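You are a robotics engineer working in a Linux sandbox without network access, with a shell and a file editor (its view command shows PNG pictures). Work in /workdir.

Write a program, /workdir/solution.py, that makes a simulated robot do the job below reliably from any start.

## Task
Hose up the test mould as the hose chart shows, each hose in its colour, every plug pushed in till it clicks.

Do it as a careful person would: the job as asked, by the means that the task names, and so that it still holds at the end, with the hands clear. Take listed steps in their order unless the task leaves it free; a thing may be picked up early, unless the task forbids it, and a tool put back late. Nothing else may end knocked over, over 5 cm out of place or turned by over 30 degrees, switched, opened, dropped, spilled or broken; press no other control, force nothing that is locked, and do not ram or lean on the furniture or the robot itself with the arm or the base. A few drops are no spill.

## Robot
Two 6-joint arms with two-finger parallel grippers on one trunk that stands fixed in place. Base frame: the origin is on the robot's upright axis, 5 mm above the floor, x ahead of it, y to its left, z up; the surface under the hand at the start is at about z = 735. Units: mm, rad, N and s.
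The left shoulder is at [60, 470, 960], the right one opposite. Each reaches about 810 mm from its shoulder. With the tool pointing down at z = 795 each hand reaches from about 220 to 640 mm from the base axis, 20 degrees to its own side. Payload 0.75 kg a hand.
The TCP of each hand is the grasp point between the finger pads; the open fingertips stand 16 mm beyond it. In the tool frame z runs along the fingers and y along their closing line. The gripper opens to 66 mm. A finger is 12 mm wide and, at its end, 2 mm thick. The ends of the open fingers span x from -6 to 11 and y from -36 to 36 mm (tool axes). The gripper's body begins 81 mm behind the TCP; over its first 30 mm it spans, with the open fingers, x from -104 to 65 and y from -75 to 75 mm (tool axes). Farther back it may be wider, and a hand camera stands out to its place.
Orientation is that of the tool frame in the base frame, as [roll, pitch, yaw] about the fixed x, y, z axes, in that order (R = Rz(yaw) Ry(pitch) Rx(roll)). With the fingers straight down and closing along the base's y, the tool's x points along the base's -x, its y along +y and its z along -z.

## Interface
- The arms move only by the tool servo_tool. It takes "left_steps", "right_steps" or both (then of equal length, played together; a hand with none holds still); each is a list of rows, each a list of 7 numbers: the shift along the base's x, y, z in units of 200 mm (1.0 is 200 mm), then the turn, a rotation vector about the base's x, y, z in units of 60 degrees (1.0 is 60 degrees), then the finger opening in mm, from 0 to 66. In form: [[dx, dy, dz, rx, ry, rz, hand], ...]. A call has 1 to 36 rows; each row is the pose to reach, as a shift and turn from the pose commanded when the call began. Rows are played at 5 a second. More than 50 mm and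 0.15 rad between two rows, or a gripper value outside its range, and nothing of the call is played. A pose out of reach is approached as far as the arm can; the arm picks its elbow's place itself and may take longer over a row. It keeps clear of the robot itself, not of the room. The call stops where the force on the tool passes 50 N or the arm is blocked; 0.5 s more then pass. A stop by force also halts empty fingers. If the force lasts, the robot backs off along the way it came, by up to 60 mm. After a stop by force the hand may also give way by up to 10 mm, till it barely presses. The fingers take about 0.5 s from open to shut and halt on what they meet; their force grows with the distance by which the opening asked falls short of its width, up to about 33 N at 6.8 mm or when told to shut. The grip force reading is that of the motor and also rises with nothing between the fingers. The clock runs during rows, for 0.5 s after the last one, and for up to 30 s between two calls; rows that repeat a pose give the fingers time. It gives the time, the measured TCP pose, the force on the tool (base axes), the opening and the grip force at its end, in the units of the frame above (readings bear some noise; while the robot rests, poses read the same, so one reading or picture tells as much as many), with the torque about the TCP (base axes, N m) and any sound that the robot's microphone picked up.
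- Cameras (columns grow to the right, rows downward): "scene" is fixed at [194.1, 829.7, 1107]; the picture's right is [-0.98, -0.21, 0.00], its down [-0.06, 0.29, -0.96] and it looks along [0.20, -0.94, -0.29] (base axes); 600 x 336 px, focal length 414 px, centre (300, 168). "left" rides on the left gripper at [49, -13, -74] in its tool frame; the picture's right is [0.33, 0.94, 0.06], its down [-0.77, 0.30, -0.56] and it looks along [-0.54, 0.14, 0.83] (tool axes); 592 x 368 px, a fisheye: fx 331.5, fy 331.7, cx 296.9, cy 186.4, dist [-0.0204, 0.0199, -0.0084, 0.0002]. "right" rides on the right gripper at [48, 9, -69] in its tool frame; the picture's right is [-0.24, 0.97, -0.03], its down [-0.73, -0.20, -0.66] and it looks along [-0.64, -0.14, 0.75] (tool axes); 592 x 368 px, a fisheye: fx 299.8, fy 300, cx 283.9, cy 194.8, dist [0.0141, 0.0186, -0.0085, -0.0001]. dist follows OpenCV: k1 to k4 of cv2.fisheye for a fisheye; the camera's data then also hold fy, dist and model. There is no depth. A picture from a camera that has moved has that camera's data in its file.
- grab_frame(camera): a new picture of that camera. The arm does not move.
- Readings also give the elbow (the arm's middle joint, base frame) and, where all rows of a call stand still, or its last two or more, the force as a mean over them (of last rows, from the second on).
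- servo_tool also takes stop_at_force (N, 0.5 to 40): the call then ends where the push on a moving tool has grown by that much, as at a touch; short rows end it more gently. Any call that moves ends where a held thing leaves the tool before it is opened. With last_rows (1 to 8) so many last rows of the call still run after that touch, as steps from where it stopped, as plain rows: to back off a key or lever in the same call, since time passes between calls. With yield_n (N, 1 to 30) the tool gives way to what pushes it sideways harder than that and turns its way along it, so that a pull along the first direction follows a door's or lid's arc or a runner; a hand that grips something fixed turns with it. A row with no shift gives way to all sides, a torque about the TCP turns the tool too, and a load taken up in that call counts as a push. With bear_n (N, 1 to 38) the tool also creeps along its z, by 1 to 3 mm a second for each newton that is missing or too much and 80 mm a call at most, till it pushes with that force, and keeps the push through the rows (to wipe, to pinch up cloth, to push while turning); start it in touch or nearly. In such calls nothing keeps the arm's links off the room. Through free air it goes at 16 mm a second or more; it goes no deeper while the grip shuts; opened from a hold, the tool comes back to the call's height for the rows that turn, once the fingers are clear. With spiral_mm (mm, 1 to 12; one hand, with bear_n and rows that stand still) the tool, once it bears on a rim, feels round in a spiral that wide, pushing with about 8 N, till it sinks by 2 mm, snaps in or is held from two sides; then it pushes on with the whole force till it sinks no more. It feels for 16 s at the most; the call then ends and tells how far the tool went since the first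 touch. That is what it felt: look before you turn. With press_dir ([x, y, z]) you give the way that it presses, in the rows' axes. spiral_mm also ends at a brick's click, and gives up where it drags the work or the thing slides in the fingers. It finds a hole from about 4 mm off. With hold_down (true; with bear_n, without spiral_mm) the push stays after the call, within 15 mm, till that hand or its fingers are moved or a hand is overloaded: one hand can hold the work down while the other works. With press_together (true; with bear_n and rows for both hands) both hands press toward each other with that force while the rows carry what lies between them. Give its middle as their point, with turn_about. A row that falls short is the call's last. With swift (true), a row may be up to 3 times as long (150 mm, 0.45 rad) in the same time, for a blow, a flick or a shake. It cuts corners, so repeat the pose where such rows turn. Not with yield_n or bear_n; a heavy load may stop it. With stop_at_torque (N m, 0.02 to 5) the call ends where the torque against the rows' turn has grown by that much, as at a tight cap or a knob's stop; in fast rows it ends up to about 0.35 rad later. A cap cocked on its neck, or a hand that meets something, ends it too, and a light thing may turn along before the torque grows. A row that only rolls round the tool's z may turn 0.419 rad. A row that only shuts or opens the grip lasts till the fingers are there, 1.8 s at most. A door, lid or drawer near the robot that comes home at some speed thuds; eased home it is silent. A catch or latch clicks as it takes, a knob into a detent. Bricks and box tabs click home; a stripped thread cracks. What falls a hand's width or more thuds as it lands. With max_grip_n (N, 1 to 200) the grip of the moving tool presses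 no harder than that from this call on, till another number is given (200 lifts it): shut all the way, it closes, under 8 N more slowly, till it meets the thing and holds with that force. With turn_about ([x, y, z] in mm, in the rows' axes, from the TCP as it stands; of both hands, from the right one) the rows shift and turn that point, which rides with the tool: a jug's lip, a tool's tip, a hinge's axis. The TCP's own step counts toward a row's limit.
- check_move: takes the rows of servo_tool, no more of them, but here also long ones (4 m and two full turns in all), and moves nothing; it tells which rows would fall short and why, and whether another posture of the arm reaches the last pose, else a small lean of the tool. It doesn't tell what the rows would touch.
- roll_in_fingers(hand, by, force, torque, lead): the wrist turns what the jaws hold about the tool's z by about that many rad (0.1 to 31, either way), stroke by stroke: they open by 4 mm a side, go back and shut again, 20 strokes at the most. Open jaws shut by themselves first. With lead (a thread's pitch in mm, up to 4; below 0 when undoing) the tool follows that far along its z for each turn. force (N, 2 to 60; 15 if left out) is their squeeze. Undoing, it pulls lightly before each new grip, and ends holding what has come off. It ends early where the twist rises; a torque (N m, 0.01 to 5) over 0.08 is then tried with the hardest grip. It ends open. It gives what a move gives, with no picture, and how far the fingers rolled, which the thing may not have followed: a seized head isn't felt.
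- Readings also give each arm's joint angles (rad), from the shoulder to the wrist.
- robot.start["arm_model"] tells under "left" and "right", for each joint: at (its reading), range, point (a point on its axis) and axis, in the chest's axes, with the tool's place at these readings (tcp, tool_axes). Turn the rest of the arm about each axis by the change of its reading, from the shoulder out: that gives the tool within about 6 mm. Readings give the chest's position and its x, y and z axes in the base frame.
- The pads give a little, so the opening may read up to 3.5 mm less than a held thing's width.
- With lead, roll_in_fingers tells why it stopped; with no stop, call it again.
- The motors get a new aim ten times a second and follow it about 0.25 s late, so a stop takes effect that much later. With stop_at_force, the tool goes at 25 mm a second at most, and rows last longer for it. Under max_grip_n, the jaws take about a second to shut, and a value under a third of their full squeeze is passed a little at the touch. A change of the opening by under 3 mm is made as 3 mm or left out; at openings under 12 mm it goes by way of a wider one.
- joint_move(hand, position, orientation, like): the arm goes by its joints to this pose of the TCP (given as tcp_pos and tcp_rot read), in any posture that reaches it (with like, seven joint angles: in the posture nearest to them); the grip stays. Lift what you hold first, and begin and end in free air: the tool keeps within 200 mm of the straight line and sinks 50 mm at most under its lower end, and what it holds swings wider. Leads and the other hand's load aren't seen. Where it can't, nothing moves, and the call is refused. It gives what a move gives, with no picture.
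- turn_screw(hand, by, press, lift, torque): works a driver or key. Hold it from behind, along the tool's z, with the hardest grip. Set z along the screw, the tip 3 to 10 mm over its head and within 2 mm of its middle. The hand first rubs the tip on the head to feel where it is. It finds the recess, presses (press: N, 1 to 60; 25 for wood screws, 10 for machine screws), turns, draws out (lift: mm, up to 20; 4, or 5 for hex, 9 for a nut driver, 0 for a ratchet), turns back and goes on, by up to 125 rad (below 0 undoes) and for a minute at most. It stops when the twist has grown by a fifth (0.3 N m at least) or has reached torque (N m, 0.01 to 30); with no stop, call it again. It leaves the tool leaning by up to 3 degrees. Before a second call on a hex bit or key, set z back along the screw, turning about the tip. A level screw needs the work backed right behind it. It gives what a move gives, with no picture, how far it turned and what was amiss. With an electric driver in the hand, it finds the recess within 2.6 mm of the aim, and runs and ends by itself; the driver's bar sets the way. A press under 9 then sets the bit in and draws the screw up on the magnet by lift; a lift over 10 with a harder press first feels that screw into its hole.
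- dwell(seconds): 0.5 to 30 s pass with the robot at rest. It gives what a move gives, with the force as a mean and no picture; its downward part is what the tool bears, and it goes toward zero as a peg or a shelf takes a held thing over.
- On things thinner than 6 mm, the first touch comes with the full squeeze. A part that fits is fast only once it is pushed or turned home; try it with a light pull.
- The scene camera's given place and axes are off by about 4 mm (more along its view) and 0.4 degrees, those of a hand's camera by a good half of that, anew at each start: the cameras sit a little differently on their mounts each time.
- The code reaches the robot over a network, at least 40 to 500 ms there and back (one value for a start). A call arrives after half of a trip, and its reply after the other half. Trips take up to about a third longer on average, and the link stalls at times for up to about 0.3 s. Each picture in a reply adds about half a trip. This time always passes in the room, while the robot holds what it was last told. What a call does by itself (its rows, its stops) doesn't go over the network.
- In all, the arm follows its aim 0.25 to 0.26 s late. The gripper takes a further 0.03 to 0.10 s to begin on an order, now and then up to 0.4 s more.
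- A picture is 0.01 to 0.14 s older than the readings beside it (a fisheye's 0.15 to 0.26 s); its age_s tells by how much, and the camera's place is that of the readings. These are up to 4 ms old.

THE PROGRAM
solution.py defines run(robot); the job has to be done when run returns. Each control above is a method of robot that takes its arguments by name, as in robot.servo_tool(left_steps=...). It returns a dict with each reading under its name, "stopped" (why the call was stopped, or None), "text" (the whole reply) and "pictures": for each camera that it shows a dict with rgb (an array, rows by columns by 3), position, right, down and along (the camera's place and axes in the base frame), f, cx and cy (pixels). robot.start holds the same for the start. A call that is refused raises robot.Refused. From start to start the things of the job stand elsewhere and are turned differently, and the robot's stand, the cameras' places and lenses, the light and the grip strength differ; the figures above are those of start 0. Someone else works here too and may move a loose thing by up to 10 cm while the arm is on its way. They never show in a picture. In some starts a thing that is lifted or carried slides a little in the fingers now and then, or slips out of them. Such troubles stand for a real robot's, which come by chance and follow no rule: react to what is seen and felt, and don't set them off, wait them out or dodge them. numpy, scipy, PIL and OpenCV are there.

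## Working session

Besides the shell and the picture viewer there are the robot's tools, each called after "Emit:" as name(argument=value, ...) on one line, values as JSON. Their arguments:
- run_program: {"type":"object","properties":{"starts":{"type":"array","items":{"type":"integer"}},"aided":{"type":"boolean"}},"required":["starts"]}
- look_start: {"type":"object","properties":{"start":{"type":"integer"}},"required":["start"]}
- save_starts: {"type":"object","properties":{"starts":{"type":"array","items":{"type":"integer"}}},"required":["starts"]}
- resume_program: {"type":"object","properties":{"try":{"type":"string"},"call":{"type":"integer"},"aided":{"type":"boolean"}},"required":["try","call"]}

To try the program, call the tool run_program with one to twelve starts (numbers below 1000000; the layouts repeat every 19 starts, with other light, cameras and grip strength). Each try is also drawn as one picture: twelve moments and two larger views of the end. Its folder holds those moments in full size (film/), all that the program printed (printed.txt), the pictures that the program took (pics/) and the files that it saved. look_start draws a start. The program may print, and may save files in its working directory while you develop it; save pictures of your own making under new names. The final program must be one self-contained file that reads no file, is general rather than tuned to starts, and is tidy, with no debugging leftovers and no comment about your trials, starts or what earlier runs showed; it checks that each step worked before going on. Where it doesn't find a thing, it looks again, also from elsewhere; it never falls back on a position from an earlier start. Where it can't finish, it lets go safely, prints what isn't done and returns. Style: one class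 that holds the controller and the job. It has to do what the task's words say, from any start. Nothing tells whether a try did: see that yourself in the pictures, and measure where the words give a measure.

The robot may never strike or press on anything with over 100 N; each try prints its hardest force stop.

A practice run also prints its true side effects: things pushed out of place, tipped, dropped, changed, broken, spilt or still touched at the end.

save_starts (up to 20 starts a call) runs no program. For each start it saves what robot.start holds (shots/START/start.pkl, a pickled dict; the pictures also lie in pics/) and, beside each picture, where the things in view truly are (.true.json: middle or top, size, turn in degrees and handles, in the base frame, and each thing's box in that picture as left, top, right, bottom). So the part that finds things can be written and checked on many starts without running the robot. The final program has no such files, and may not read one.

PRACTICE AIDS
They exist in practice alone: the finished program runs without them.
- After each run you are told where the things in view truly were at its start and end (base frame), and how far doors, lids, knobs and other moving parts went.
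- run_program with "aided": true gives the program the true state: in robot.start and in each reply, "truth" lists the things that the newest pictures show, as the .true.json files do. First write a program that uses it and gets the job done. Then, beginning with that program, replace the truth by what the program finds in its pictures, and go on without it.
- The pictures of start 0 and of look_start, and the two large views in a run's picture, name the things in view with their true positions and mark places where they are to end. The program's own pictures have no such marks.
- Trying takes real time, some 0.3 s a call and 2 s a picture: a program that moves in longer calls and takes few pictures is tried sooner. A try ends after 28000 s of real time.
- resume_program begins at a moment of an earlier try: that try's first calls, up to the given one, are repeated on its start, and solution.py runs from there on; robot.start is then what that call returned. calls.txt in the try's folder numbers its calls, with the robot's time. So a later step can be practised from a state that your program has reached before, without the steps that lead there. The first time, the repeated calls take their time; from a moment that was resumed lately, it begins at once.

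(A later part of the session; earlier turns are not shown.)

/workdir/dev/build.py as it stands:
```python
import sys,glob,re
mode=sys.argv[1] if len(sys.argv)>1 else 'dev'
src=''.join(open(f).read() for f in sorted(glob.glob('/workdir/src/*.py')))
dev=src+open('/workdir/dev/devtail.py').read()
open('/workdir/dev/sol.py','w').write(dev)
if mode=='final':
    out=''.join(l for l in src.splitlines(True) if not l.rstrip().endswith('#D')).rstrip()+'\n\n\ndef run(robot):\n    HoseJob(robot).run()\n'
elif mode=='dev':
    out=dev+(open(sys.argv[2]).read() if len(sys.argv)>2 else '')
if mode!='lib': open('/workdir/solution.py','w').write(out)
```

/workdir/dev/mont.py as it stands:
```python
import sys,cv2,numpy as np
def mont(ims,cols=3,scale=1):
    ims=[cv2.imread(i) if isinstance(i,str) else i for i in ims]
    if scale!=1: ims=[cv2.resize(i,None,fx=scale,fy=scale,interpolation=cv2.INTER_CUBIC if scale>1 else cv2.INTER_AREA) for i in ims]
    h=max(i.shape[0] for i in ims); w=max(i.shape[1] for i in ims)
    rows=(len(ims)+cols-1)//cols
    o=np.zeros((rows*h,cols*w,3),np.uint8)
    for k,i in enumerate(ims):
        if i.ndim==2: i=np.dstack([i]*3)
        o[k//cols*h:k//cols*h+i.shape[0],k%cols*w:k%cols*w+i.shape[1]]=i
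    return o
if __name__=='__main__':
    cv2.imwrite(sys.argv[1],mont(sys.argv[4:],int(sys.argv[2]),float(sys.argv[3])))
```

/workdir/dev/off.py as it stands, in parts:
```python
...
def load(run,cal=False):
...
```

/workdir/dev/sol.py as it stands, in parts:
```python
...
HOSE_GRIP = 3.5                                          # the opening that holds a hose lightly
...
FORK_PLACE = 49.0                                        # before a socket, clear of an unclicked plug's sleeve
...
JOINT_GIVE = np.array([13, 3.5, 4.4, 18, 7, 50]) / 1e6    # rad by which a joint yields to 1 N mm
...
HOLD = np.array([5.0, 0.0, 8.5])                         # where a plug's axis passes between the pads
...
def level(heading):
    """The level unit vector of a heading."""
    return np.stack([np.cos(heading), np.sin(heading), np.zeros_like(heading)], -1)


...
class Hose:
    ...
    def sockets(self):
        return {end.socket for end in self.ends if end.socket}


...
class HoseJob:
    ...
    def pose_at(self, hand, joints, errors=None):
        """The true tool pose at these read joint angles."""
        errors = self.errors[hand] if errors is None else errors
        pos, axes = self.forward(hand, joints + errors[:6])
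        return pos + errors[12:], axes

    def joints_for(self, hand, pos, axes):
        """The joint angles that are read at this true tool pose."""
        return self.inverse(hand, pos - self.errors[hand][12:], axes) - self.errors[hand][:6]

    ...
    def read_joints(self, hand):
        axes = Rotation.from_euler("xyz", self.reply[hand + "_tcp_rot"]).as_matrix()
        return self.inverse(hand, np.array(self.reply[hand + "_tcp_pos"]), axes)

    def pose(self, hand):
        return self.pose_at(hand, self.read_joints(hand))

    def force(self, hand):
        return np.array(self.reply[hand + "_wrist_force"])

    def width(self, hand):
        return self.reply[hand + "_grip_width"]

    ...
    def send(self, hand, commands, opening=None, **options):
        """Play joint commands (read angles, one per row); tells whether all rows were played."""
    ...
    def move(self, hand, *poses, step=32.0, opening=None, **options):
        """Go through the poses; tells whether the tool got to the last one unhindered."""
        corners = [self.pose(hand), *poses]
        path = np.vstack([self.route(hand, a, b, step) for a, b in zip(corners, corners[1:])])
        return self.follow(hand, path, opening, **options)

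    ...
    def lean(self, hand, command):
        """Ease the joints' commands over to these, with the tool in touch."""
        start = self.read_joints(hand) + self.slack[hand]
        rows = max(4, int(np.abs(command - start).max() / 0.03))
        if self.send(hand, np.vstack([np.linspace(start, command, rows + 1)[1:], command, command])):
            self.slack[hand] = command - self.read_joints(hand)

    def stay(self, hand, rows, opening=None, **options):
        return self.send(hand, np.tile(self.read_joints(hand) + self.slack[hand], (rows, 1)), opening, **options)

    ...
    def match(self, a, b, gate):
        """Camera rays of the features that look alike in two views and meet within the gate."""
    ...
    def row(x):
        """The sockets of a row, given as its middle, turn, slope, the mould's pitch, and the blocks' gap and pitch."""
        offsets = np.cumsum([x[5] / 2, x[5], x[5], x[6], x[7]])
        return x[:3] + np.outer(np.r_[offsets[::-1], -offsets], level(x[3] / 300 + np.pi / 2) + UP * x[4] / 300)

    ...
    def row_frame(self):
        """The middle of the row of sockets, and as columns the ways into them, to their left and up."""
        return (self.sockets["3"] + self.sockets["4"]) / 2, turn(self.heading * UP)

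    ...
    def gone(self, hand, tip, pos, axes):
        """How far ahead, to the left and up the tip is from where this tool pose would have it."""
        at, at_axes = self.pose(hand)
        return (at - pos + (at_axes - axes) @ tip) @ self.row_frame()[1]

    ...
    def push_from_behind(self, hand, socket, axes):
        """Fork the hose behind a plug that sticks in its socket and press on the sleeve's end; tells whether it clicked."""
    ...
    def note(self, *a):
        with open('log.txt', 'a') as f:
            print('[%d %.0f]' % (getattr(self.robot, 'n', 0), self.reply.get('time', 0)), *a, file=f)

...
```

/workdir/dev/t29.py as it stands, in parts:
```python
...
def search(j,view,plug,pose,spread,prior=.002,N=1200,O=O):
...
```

```bash
cd /workdir && python3 - <<'EOF'
import re
for l in open('runs/027_start190018/log.txt'):
    n=int(re.match(r'\[(\d+)',l)[1]) if l.startswith('[') else -1
    if (358<=n<=371 or 414<=n<=423 or 434<=n<=443 or 697<=n<=720) and not re.search('pairs|plan|done|trim|VIEW|  step',l): print(l.rstrip()[:125])
    elif 443<n<1070 and ('>>' in l or 'pushed' in l or 'put down' in l): print(l.rstrip()[:100])
EOF
```

```text
[361 722]   lean 3 [ 5.3 -1.3  0.1] [-0.1  0.1 -0. ] [-8.  5.  1.] 14.4
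[362 724]   lean 6 [ 5.9 -1.   0.1] [ 0.  -0.  -0.1] [-13.   7.   2.] 14.4
[363 725]   lean 9 [ 8.4 -0.8 -0.1] [-0.1 -0.3 -0. ] [-15.   6.   2.] 14.4
[364 727]   lean 12 [ 9.5 -0.9 -0.6] [ 0.1 -0.1 -0.1] [-20.   9.   0.] 14.4
[365 729]   lean 15 [10.7 -1.2 -0.7] [ 0.1 -0.2 -0.2] [-23.  10.   1.] 14.4
[366 731]   lean 19 [12.1 -0.9 -1.6] [ 0.3 -0.1 -0. ] [-25.   9.   1.] 14.4
[367 733]   lean 23 [16.1 -0.5 -1. ] [ 0.  -0.4  0. ] [-25.   4.   0.] 14.4
[368]   >> ['stopped in row 5 (left hand): the arm was blocked; the commanded pose is now the measured one']
[368 734]   lean 27 [22.5 -1.2  0.8] [-0.3 -1.  -0.3] [ 5. -6.  2.] 14.4
[368 734] pushed False 27 [22.5 -1.2  0.8]
[415 824]   lean 3 [ 4.1 -1.   0.4] [ 0.3 -0.1 -0.3] [-11.   6.   2.] 14.4
[416 826]   lean 6 [ 7.  -0.6  0.4] [ 0.2 -0.3 -0.3] [-13.   8.   2.] 14.4
[417 827]   lean 9 [ 8.6 -0.9  0.4] [ 0.4 -0.1 -0.1] [-11.   2.   1.] 14.4
[418 829]   lean 12 [ 9.3 -0.9 -0.7] [ 0.4 -0.  -0.2] [-21.   9.   2.] 14.4
[419 831]   lean 15 [ 9.8 -1.  -1.1] [ 0.6  0.1 -0.4] [-21.   6.   2.] 14.4
[420 833]   lean 19 [12.  -0.7 -1.5] [ 0.5 -0.  -0.2] [-28.   9.   3.] 14.4
[421 835]   lean 23 [16.5 -0.8 -0.8] [ 0.2 -0.5 -0.1] [-28.   6.   1.] 14.4
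[422]   >> ['stopped in row 6 (left hand): the arm was blocked; the commanded pose is now the measured one']
[422 836]   lean 27 [24.9 -1.1  1.3] [ 0.1 -1.2 -0.2] [ 3. -3.  2.] 14.4
[422 836] pushed False 27 [24.9 -1.1  1.3]
[435 857]   lean 3 [ 2.9 -1.8  0.7] [ 0.3  0.1 -0.1] [-10.   7.   6.] 14.4
[436 859]   lean 6 [ 6.4 -1.6  0.6] [-0.  -0.1 -0.3] [-13.   6.   2.] 14.4
[437 861]   lean 9 [ 8.8 -1.7  1. ] [ 0.1 -0.2 -0.1] [-16.   8.   4.] 14.4
[438 863]   lean 12 [ 9.7 -2.   0.3] [ 0.2  0.  -0.3] [-25.  11.   7.] 14.4
[439 865]   lean 15 [10.  -1.9  0.2] [ 0.4  0.  -0.4] [-21.   6.   6.] 14.4
[440 866]   lean 19 [13.8 -1.8 -0.3] [ 0.4 -0.4 -0.3] [-26.   7.   2.] 14.4
[441 868]   lean 23 [15.1 -1.7 -0.1] [ 0.5 -0.2 -0.4] [-27.   3.   3.] 14.4
[442]   >> ['stopped in row 4 (left hand): the arm was blocked (hand on something outside); the commanded pose is now the mea
[442 870]   lean 27 [14.7 -2.5  0.3] [ 0.6 -0.1 -0.6] [1. 1. 5.] 14.4
[442 870] pushed False 27 [14.7 -2.5  0.3]
[462]   >> ['stopped in row 3 (left hand): the arm was blocked (hand on something outside); the comm
[462 903] pushed False 27 [11.3 -2.4 -1.9]
[482]   >> ['stopped in row 4 (left hand): the arm was blocked (hand on something outside); the comm
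[482 936] pushed False 27 [12.6  0.3 -0.4]
[502]   >> ['stopped in row 3 (left hand): the arm was blocked (hand on something outside); the comm
[502 969] pushed False 27 [11.5 -4.2 -0. ]
[506 976] put down [434.  95. 761.]
[604]   >> ['heard: snap']
[604 1177] pushed True 19 [15.7 -0.3  1. ]
[655]   >> ['heard: snap']
[655 1277] pushed True 23 [23.6  0.2  0.3]
[697 1360]   lean 6 [ 7.5 -0.6 -0.2] [ 0.  -0.4 -0.3] [-12.   6.   2.] 14.4
[698 1362]   lean 9 [ 9.2 -0.6 -1.4] [ 0.6 -0.1 -0.1] [-18.   9.   2.] 14.4
[699 1364]   lean 12 [10.  -0.7 -1.4] [ 0.5 -0.1 -0.1] [-18.   6.   4.] 14.4
[700 1366]   lean 15 [10.8 -0.8 -1.9] [ 0.5 -0.  -0.2] [-28.  12.   5.] 14.4
[701 1367]   lean 19 [13.  -0.7 -1.7] [ 0.4 -0.3 -0.1] [-27.   7.   4.] 14.4
[702 1369]   lean 23 [18.4 -0.2 -1.4] [ 0.5 -0.7 -0.2] [-28.   6.   2.] 14.4
[702 1369] pushed False 23 [18.4 -0.2 -1.4]
[709 1382] BEHIND 6.1
[710 1384]   lean 3 [ 8.6 -0.2 -0.4] [ 0.  -0.1 -0.1] [-9.  7.  2.] 6.1
[711 1385]   lean 6 [ 9.1 -0.5 -0.3] [ 0.2  0.  -0. ] [-14.   8.   2.] 6.1
[712 1387]   lean 9 [ 9.6 -0.5 -0.8] [ 0.4  0.  -0.2] [-17.   9.   2.] 6.1
[713 1389]   lean 12 [10.3 -0.8 -0.6] [ 0.2  0.  -0.2] [-18.   7.   2.] 6.1
[714 1391]   lean 15 [10.6 -0.6 -0.8] [ 0.2 -0.1 -0.2] [-18.   5.   2.] 6.1
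[715 1393]   lean 19 [11.5 -0.2 -0.7] [ 0.4  0.  -0.1] [-26.   8.   2.] 6.1
[716 1394]   lean 23 [12.  -0.4 -0.6] [ 0.4 -0.1 -0.3] [-24.   2.   2.] 6.1
[717]   >> ['stopped in row 4 (left hand): the arm was blocked (hand on something outside); the commanded pose is now the mea
[717 1396]   lean 27 [ 9.1 -1.4 -1.2] [ 0.4  0.4 -0.2] [-3.  2.  2.] 6.1
[717 1396] pushed False 27 [ 9.1 -1.4 -1.2]
[763]   >> ['heard: snap']
[763 1485] pushed True 19 [16.2 -0.1 -0.3]
[806 1568] pushed False 12 [2.3 2.9 0.1]
[823]   >> ['heard: snap']
[823 1597] pushed True 23 [21.   0.1  2. ]
[858]   >> ["stopped in row 3 (left hand): the force on the tool changed by as much as was asked; th
[921]   >> ["stopped in row 3 (left hand): the force on the tool changed by as much as was asked; th
[955]   >> ["stopped in row 3 (left hand): the force on the tool changed by as much as was asked; th
[1018]   >> ["stopped in row 2 (left hand): the force on the tool changed by as much as was asked; t
[1066]   >> ['heard: snap', 'stopped in row 5 (left hand): the arm was blocked; the commanded pose i
[1066 2033] pushed True 27 [24.7 -1.3  1.4]
```

```bash
cd /workdir && cat > dev/t48.py <<'EOF'
"""t48.py RUN n n n: hand views nearest to these calls"""
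from off import *
j,V=load(sys.argv[1]); ims=[]
for n in map(int,sys.argv[2:]):
    v=min(V,key=lambda v:abs(v['n']-n)); im=v['rgb'][::-1,::-1,::-1].copy(); cv2.putText(im,str(v['n']),(5,30),0,1,(255,255,255),2); ims.append(im)
cv2.imwrite('w/a.png',mont(ims,3))
EOF
grep -n "VIEW" runs/027_start190018/log.txt | awk -F'[][ ]' '$2>340 && $2<860 {printf "%s:%s ", $2,$6}'; python3 dev/t48.py 027_start190018 344 353 396 690 848 1043
```

```text
343:hover 353:bore 371:bore 395:hover 407:bore 425:bore 427:bore 445:bore 447:bore 465:bore 467:bore 485:bore 487:bore 505:bore 582:hover 593:bore 628:hover 641:bore 679:hover 688:bore 741:hover 750:bore 787:hover 798:bore 809:bore 847:hover 
```

View /workdir/w/a.png

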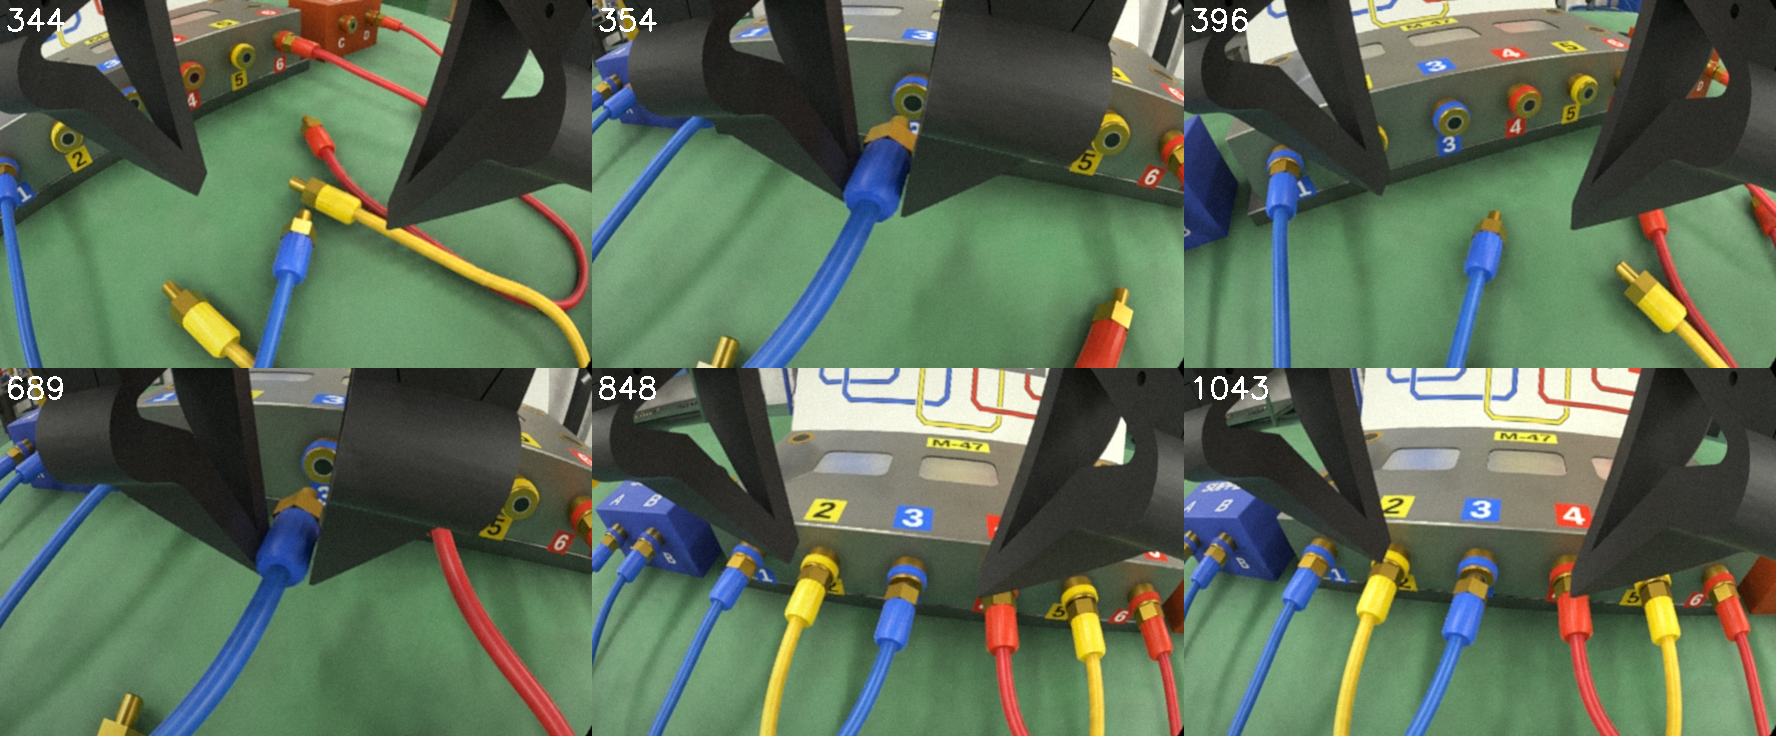

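```bash
cd /workdir; cat > dev/t49.py <<'EOF'
"""lead (command - measured) in lean calls, blocked or not"""
import pickle,glob,re,sys,numpy as np
from scipy.spatial.transform import Rotation as R
out=[]
for d in sorted(glob.glob('/workdir/runs/02[0-7]_*')):
    try: log=open(d+'/log.txt').read(); f=open(d+'/calls.pkl','rb')
    except: continue
    leans={int(m[1]):int(m[2]) for m in re.finditer(r'\[(\d+) \d+\]   lean (\d+)',log)}
    cmd={}; n=-1; known={}
    while True:
        try: name,kw,r=pickle.load(f)
        except Exception: break
        n+=1
        if name=='start':
            for h in ('left','right'): cmd[h]=(np.array(r[h+'_tcp_pos']),R.from_euler('xyz',r[h+'_tcp_rot'])); known[h]=0
        if name!='servo_tool': continue
        h='left' if 'left_steps' in kw else 'right'; rows=np.array(kw[h+'_steps'])
        m=re.search(r'stopped in row (\d+)',r['text']); row=rows[int(m[1])-1] if m else rows[-1]
        c=(cmd[h][0]+200*row[:3],R.from_rotvec(row[3:6]*np.pi/3)*cmd[h][1])
        at=(np.array(r[h+'_tcp_pos']),R.from_euler('xyz',r[h+'_tcp_rot']))
        if n in leans: out.append((d[-14:],n,h[0],leans[n],'blocked' in r['text'],known[h],round(np.linalg.norm(c[0]-at[0]),1),round((c[1]*at[1].inv()).magnitude(),3),(c[0]-at[0]).round()))
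        cmd[h]=at if r['stopped'] and 'measured one' in r['text'] else c
        if r['stopped']: known[h]=1 if 'measured one' in r['text'] else -1
pickle.dump(out,open('/workdir/w/leads.pkl','wb'))
for o in out:
    if o[4]: print(*o)
ok=[o for o in out if not o[4] and o[5]>=0 and '022' not in o[0]]
print('largest unblocked'); 
for o in sorted(ok,key=lambda o:-o[6])[:8]+sorted(ok,key=lambda o:-o[7])[:5]: print(*o)
EOF
python3 dev/t49.py
```

```text
/020_start1002 328 r 19 True 0 94.4 0.128 [ 80. -49.  10.]
/020_start1002 329 r 23 True 1 109.6 0.151 [ 89. -63.   8.]
/020_start1004 110 r 23 True 0 97.9 0.139 [ 75. -60.  21.]
ns/020_start25 560 l 19 True 0 105.6 0.14 [79. 68. 17.]
ns/020_start29 767 r 23 True -1 49.5 0.164 [41.  6. 28.]
ns/021_start39 363 r 23 True 0 97.4 0.149 [ 74. -59.  21.]
ns/021_start48 503 r 19 True 0 92.5 0.135 [ 68. -55.  31.]
ns/021_start48 504 r 23 True 1 103.0 0.148 [ 71. -72.  19.]
ns/021_start48 505 r 27 True 1 120.2 0.173 [ 82. -86.  21.]
ns/021_start48 506 r 31 True 1 134.5 0.195 [ 89. -99.  22.]
ns/021_start48 507 r 35 True 1 155.6 0.222 [ 102. -115.   26.]
ns/021_start48 508 r 39 True 1 151.2 0.216 [  99. -111.   25.]
ns/021_start51 270 r 19 True 0 100.6 0.134 [ 75. -65.  19.]
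ns/023_start43 253 r 23 True 0 102.4 0.143 [ 78. -62.  23.]
ns/023_start66 280 r 23 True 0 101.6 0.146 [ 77. -65.  15.]
ns/023_start68 135 r 23 True 0 104.2 0.148 [ 77. -65.  26.]
ns/023_start68 833 r 27 True 1 96.4 0.147 [ 68. -64.  23.]
27_start190006 519 l 19 True 0 105.4 0.137 [80. 66. 16.]
27_start190013 204 r 19 True 0 99.1 0.133 [ 75. -62.  20.]
27_start190016 110 r 19 True 0 87.8 0.126 [ 68. -52.  19.]
27_start190018 368 l 27 True 0 94.9 0.142 [67. 63. 22.]
27_start190018 422 l 27 True 1 92.8 0.135 [64. 66. 13.]
27_start190018 442 l 27 True 1 96.3 0.149 [70. 65. 15.]
27_start190018 462 l 27 True 1 91.6 0.136 [65. 62. 16.]
27_start190018 482 l 27 True 1 91.1 0.13 [64. 62. 17.]
27_start190018 502 l 27 True 1 88.4 0.129 [62. 61. 15.]
27_start190018 717 l 27 True 1 96.2 0.137 [71. 63. 16.]
27_start190018 1066 l 27 True -1 100.2 0.091 [-21.  51.  84.]
largest unblocked
ns/023_start43 547 l 19 False 0 94.7 0.133 [73. 57. 17.]
27_start190012 442 r 19 False 0 93.4 0.13 [ 75. -53.  16.]
ns/020_start29 814 l 19 False 0 90.5 0.137 [71. 51. 22.]
ns/023_start66 279 r 19 False 0 88.3 0.13 [ 68. -55.  13.]
ns/020_start25 514 r 27 False 0 87.7 0.139 [ 66. -51.  28.]
ns/023_start46 202 r 19 False 0 87.1 0.121 [ 65. -55.  17.]
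ns/023_start75 200 r 23 False 0 86.9 0.136 [ 67. -51.  21.]
ns/021_start47 276 r 19 False 0 86.7 0.131 [ 66. -54.  16.]
ns/023_start68 611 r 39 False 1 74.8 0.174 [ 57. -36.  32.]
ns/023_start68 590 r 39 False 1 70.7 0.166 [ 57. -35.  23.]
ns/023_start68 632 r 39 False 1 71.2 0.164 [ 55. -34.  30.]
ns/023_start68 651 r 39 False 1 70.1 0.163 [ 55. -34.  28.]
ns/023_start68 610 r 35 False 1 67.2 0.156 [ 51. -32.  29.]
```

```bash
cd /workdir; cat > dev/e9.py <<'EOF'

RESUME=('027_start190018',709)
CAP=0.075
def experiment(self):
    h='left'
    def give(hand, point, force):
        pos, axes = self.pose_at(hand, self.read_joints(hand) + 1e-4 * np.eye(7, 6))
        places = pos + axes @ point
        G = JOINT_GIVE[:,None] * (places[:6] - places[6]) / 1e-4
        lead, aside = G @ force, G @ level(self.heading+np.pi/2)
        s=(np.clip(lead[0],-CAP,CAP)-lead[0])/aside[0]
        self.note('side',round(s,1))
        return lead + aside*s
    self.give=give
    r=self.push_from_behind(h,'3',self.pose(h)[1]); self.note('result',r)
EOF
python3 dev/build.py dev dev/e9.py
```

```text
(no output)
```

Emit:
resume_program(try="027_start190018", call=709, aided=true)

```text
start 190018: the program ran to its end; ended at 1412 s after 17 calls; force stops 0; side effects: cool blue hose1 is still touched; picture: runs/028_start190018/film.png
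truly, at the start (base frame, mm): blue water hose middle [340.0, 298.0, 751.0]; blue hose plug middle [414.0, 401.0, 754.0], turned -60.0 degrees; blue hose plug middle [470.0, 302.0, 754.0], turned -65.0 degrees; blue water hose middle [285.0, 90.0, 753.0]; blue hose plug middle [388.0, 159.0, 754.0], turned -80.0 degrees; blue hose plug middle [408.0, 63.0, 754.0], turned -79.0 degrees; yellow water hose middle [283.0, 65.0, 754.0]; yellow hose plug middle [390.0, 134.0, 754.0], turned -80.0 degrees; yellow hose plug middle [403.0, 41.0, 755.0], turned -77.0 degrees; red water hose middle [317.0, -27.0, 751.0]; red hose plug middle [451.0, -2.0, 754.0], turned -116.0 degrees; red hose plug middle [404.0, -104.0, 754.0], turned -121.0 degrees; red water hose middle [353.0, -247.0, 751.0]; red hose plug middle [453.0, -173.0, 754.0], turned -78.0 degrees; red hose plug middle [479.0, -272.0, 754.0], turned -78.0 degrees
truly, at the end (base frame, mm): blue water hose middle [395.0, 271.0, 772.0]; blue hose plug middle [502.0, 357.0, 791.0], turned -86.0 degrees; blue hose plug middle [511.0, 201.0, 791.0], turned -88.0 degrees; blue water hose middle [403.0, 191.0, 777.0]; blue hose plug middle [505.0, 301.0, 791.0], turned -85.0 degrees; blue hose plug middle [514.0, 99.0, 791.0], turned -83.0 degrees; yellow water hose middle [283.0, 68.0, 752.0]; yellow hose plug middle [390.0, 137.0, 755.0], turned -80.0 degrees; yellow hose plug middle [404.0, 39.0, 754.0], turned -80.0 degrees; red water hose middle [421.0, -73.0, 776.0]; red hose plug middle [519.0, 49.0, 791.0], turned -86.0 degrees; red hose plug middle [530.0, -151.0, 792.0], turned -87.0 degrees; red water hose middle [416.0, -134.0, 776.0]; red hose plug middle [524.0, -51.0, 791.0], turned -86.0 degrees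; red hose plug middle [532.0, -208.0, 791.0], turned -86.0 degrees; hose chart middle [802.0, 85.0, 870.0], turned -90.0 degrees
```

```bash
cd /workdir && cut -c1-130 runs/028_*/log.txt
```

```text
[6 1392] BEHIND 6.1
[6 1392] side -0.0
[7 1393]   lean 3 [ 9.   0.9 -0.8] [0.2 0.1 0.1] [-8.  6.  1.] 6.1
[7 1393] side -0.0
[8 1395]   lean 6 [ 9.5  0.3 -0.7] [ 0.1  0.  -0.1] [-8.  2.  1.] 6.1
[8 1395] side -0.0
[9 1397]   lean 9 [10.   1.1 -0.9] [ 0.5  0.1 -0.2] [-16.   8.   1.] 6.1
[9 1397] side -0.0
[10 1399]   lean 12 [10.7  0.9 -0.8] [ 0.4  0.  -0.2] [-15.   3.   2.] 6.1
[10 1399] side -0.5
[11 1401]   lean 15 [10.8  1.  -0.9] [ 0.4  0.  -0.2] [-20.   7.   1.] 6.1
[11 1401] side -4.6
[12 1402]   lean 19 [11.9 -0.7 -0.1] [ 0.  -0.2 -0.3] [-23.   9.   2.] 6.1
[12 1402] side -8.7
[13 1404]   lean 23 [13.8 -2.4  2.1] [-0.2 -0.4 -0.2] [-27.  12.   1.] 6.1
[13 1404] side -12.8
[14 1406]   lean 27 [14.1 -3.4  2. ] [ 0.2 -0.1  0.2] [-35.  19.   1.] 6.1
[14 1406] side -16.9
[15 1408]   lean 31 [14.2 -4.   2.3] [ 0.2 -0.1  0.2] [-35.  20.   2.] 6.1
[15 1408] side -21.0
[16 1410]   lean 35 [14.3 -4.9  2.7] [0.3 0.  0.2] [-39.  25.   2.] 6.1
[16 1410] pushed False 35 [14.3 -4.9  2.7]
[17 1412] result False
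```

```bash
cd /workdir; cat > dev/e9.py <<'EOF'

RESUME=('027_start190018',709)
def experiment(self):
    h='left'; frame=self.row_frame()[1]; ahead=frame[:,0]; axes=self.pose(h)[1]
    pos = self.sockets['3'] - FORK_PLACE * self.scale * ahead - axes @ HOLD
    self.stay(h, 2, 26)
    for depth in (-12, -6, -2, 0): self.move(h, (pos + depth * ahead, axes), step=4, rest=3)
    self.stay(h, 3, HOSE_GRIP)
    slack=self.slack[h]
    def cmd(f): return self.joints_for(h, pos + frame @ self.gone(h,HOLD,pos,axes) + ahead, axes) + slack + self.give(h, HOLD, f * ahead)
    def rep(*a): self.note(*a,self.gone(h,HOLD,pos,axes).round(1),(self.force(h)@frame).round(),self.width(h))
    for f in (6,12): self.lean(h,cmd(f)); rep('lean',f)
    for f,n in ((27,2),(31,2),(35,2),(35,3),(35,4),(35,6)):
        low=cmd(12); top=cmd(f); mid=(low+top)/2
        if self.send(h,np.array([mid]+n*[top]+[mid,low])): self.slack[h]=low-self.read_joints(h)
        rep('pulse',f,n)
        if self.reply['stopped']: self.lean(h,cmd(12))
EOF
python3 dev/build.py dev dev/e9.py
```

```text
(no output)
```

Emit:
resume_program(try="027_start190018", call=709, aided=true)

```text
start 190018: the program ran to its end; ended at 1414 s after 20 calls; force stops 0; side effects: cool blue hose1 b is still touched; cool blue hose1 is still touched; picture: runs/029_start190018/film.png
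truly, at the start (base frame, mm): blue water hose middle [340.0, 298.0, 751.0]; blue hose plug middle [414.0, 401.0, 754.0], turned -60.0 degrees; blue hose plug middle [470.0, 302.0, 754.0], turned -65.0 degrees; blue water hose middle [285.0, 90.0, 753.0]; blue hose plug middle [388.0, 159.0, 754.0], turned -80.0 degrees; blue hose plug middle [408.0, 63.0, 754.0], turned -79.0 degrees; yellow water hose middle [283.0, 65.0, 754.0]; yellow hose plug middle [390.0, 134.0, 754.0], turned -80.0 degrees; yellow hose plug middle [403.0, 41.0, 755.0], turned -77.0 degrees; red water hose middle [317.0, -27.0, 751.0]; red hose plug middle [451.0, -2.0, 754.0], turned -116.0 degrees; red hose plug middle [404.0, -104.0, 754.0], turned -121.0 degrees; red water hose middle [353.0, -247.0, 751.0]; red hose plug middle [453.0, -173.0, 754.0], turned -78.0 degrees; red hose plug middle [479.0, -272.0, 754.0], turned -78.0 degrees
truly, at the end (base frame, mm): blue water hose middle [395.0, 271.0, 771.0]; blue hose plug middle [502.0, 357.0, 791.0], turned -86.0 degrees; blue hose plug middle [511.0, 201.0, 791.0], turned -88.0 degrees; blue water hose middle [404.0, 191.0, 776.0]; blue hose plug middle [505.0, 301.0, 791.0], turned -85.0 degrees; blue hose plug middle [516.0, 100.0, 791.0], turned -84.0 degrees; yellow water hose middle [283.0, 68.0, 752.0]; yellow hose plug middle [390.0, 137.0, 755.0], turned -80.0 degrees; yellow hose plug middle [404.0, 39.0, 754.0], turned -80.0 degrees; red water hose middle [421.0, -73.0, 776.0]; red hose plug middle [519.0, 49.0, 791.0], turned -86.0 degrees; red water hose middle [416.0, -134.0, 776.0]; red hose plug middle [524.0, -51.0, 791.0], turned -86.0 degrees; red hose plug middle [532.0, -208.0, 791.0], turned -86.0 degrees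; hose chart middle [802.0, 85.0, 870.0], turned -90.0 degrees
```

```bash
cd /workdir && cut -c1-150 runs/029_*/log.txt; cp w/final_v1.py solution.py
```

```text
[7 1394] lean 6 [1.3 0.9 0.1] [-8.  2.  1.] 6.1
[8 1396] lean 12 [ 2.1  1.3 -0.1] [-13.   2.   0.] 6.1
[9]   >> ['heard: snap', 'stopped in row 5 (left hand): the arm was blocked (hand on something outside); the commanded pose is now the measured one']
[9 1397] pulse 27 2 [4.8 1.3 2. ] [-1. -1. -0.] 6.1
[11]   >> ['stopped in row 4 (left hand): the arm was blocked (hand on something outside); the commanded pose is now the measured one']
[11 1400] pulse 31 2 [5.2 0.3 0.5] [-4.  2.  2.] 6.1
[13]   >> ['stopped in row 4 (left hand): the arm was blocked (hand on something outside); the commanded pose is now the measured one']
[13 1403] pulse 35 2 [ 5.2 -0.7  0. ] [-3.  2.  3.] 6.1
[15]   >> ['stopped in row 4 (left hand): the arm was blocked (hand on something outside); the commanded pose is now the measured one']
[15 1406] pulse 35 3 [ 5.4 -1.1  0.2] [-1. -2.  3.] 6.1
[17]   >> ['stopped in row 4 (left hand): the arm was blocked (hand on something outside); the commanded pose is now the measured one']
[17 1409] pulse 35 4 [ 5.3 -1.   0.2] [-3.  2.  4.] 6.1
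[19]   >> ['stopped in row 4 (left hand): the arm was blocked (hand on something outside); the commanded pose is now the measured one']
[19 1412] pulse 35 6 [ 5.4 -1.1 -0.2] [-4.  2.  4.] 6.1
```

```bash
cd /workdir && cmp solution.py w/final_v1.py && echo same && wc -l solution.py src/*
```

```text
same
  1377 solution.py
   196 src/00_head.py
    86 src/10_kin.py
    89 src/20_motion.py
    61 src/30_cam.py
    90 src/40_calib.py
   110 src/50_row.py
    51 src/55_bench.py
    98 src/60_plugs.py
    95 src/65_hoses.py
   204 src/70_plan.py
   222 src/80_handle.py
   103 src/90_job.py
  2782 total
```

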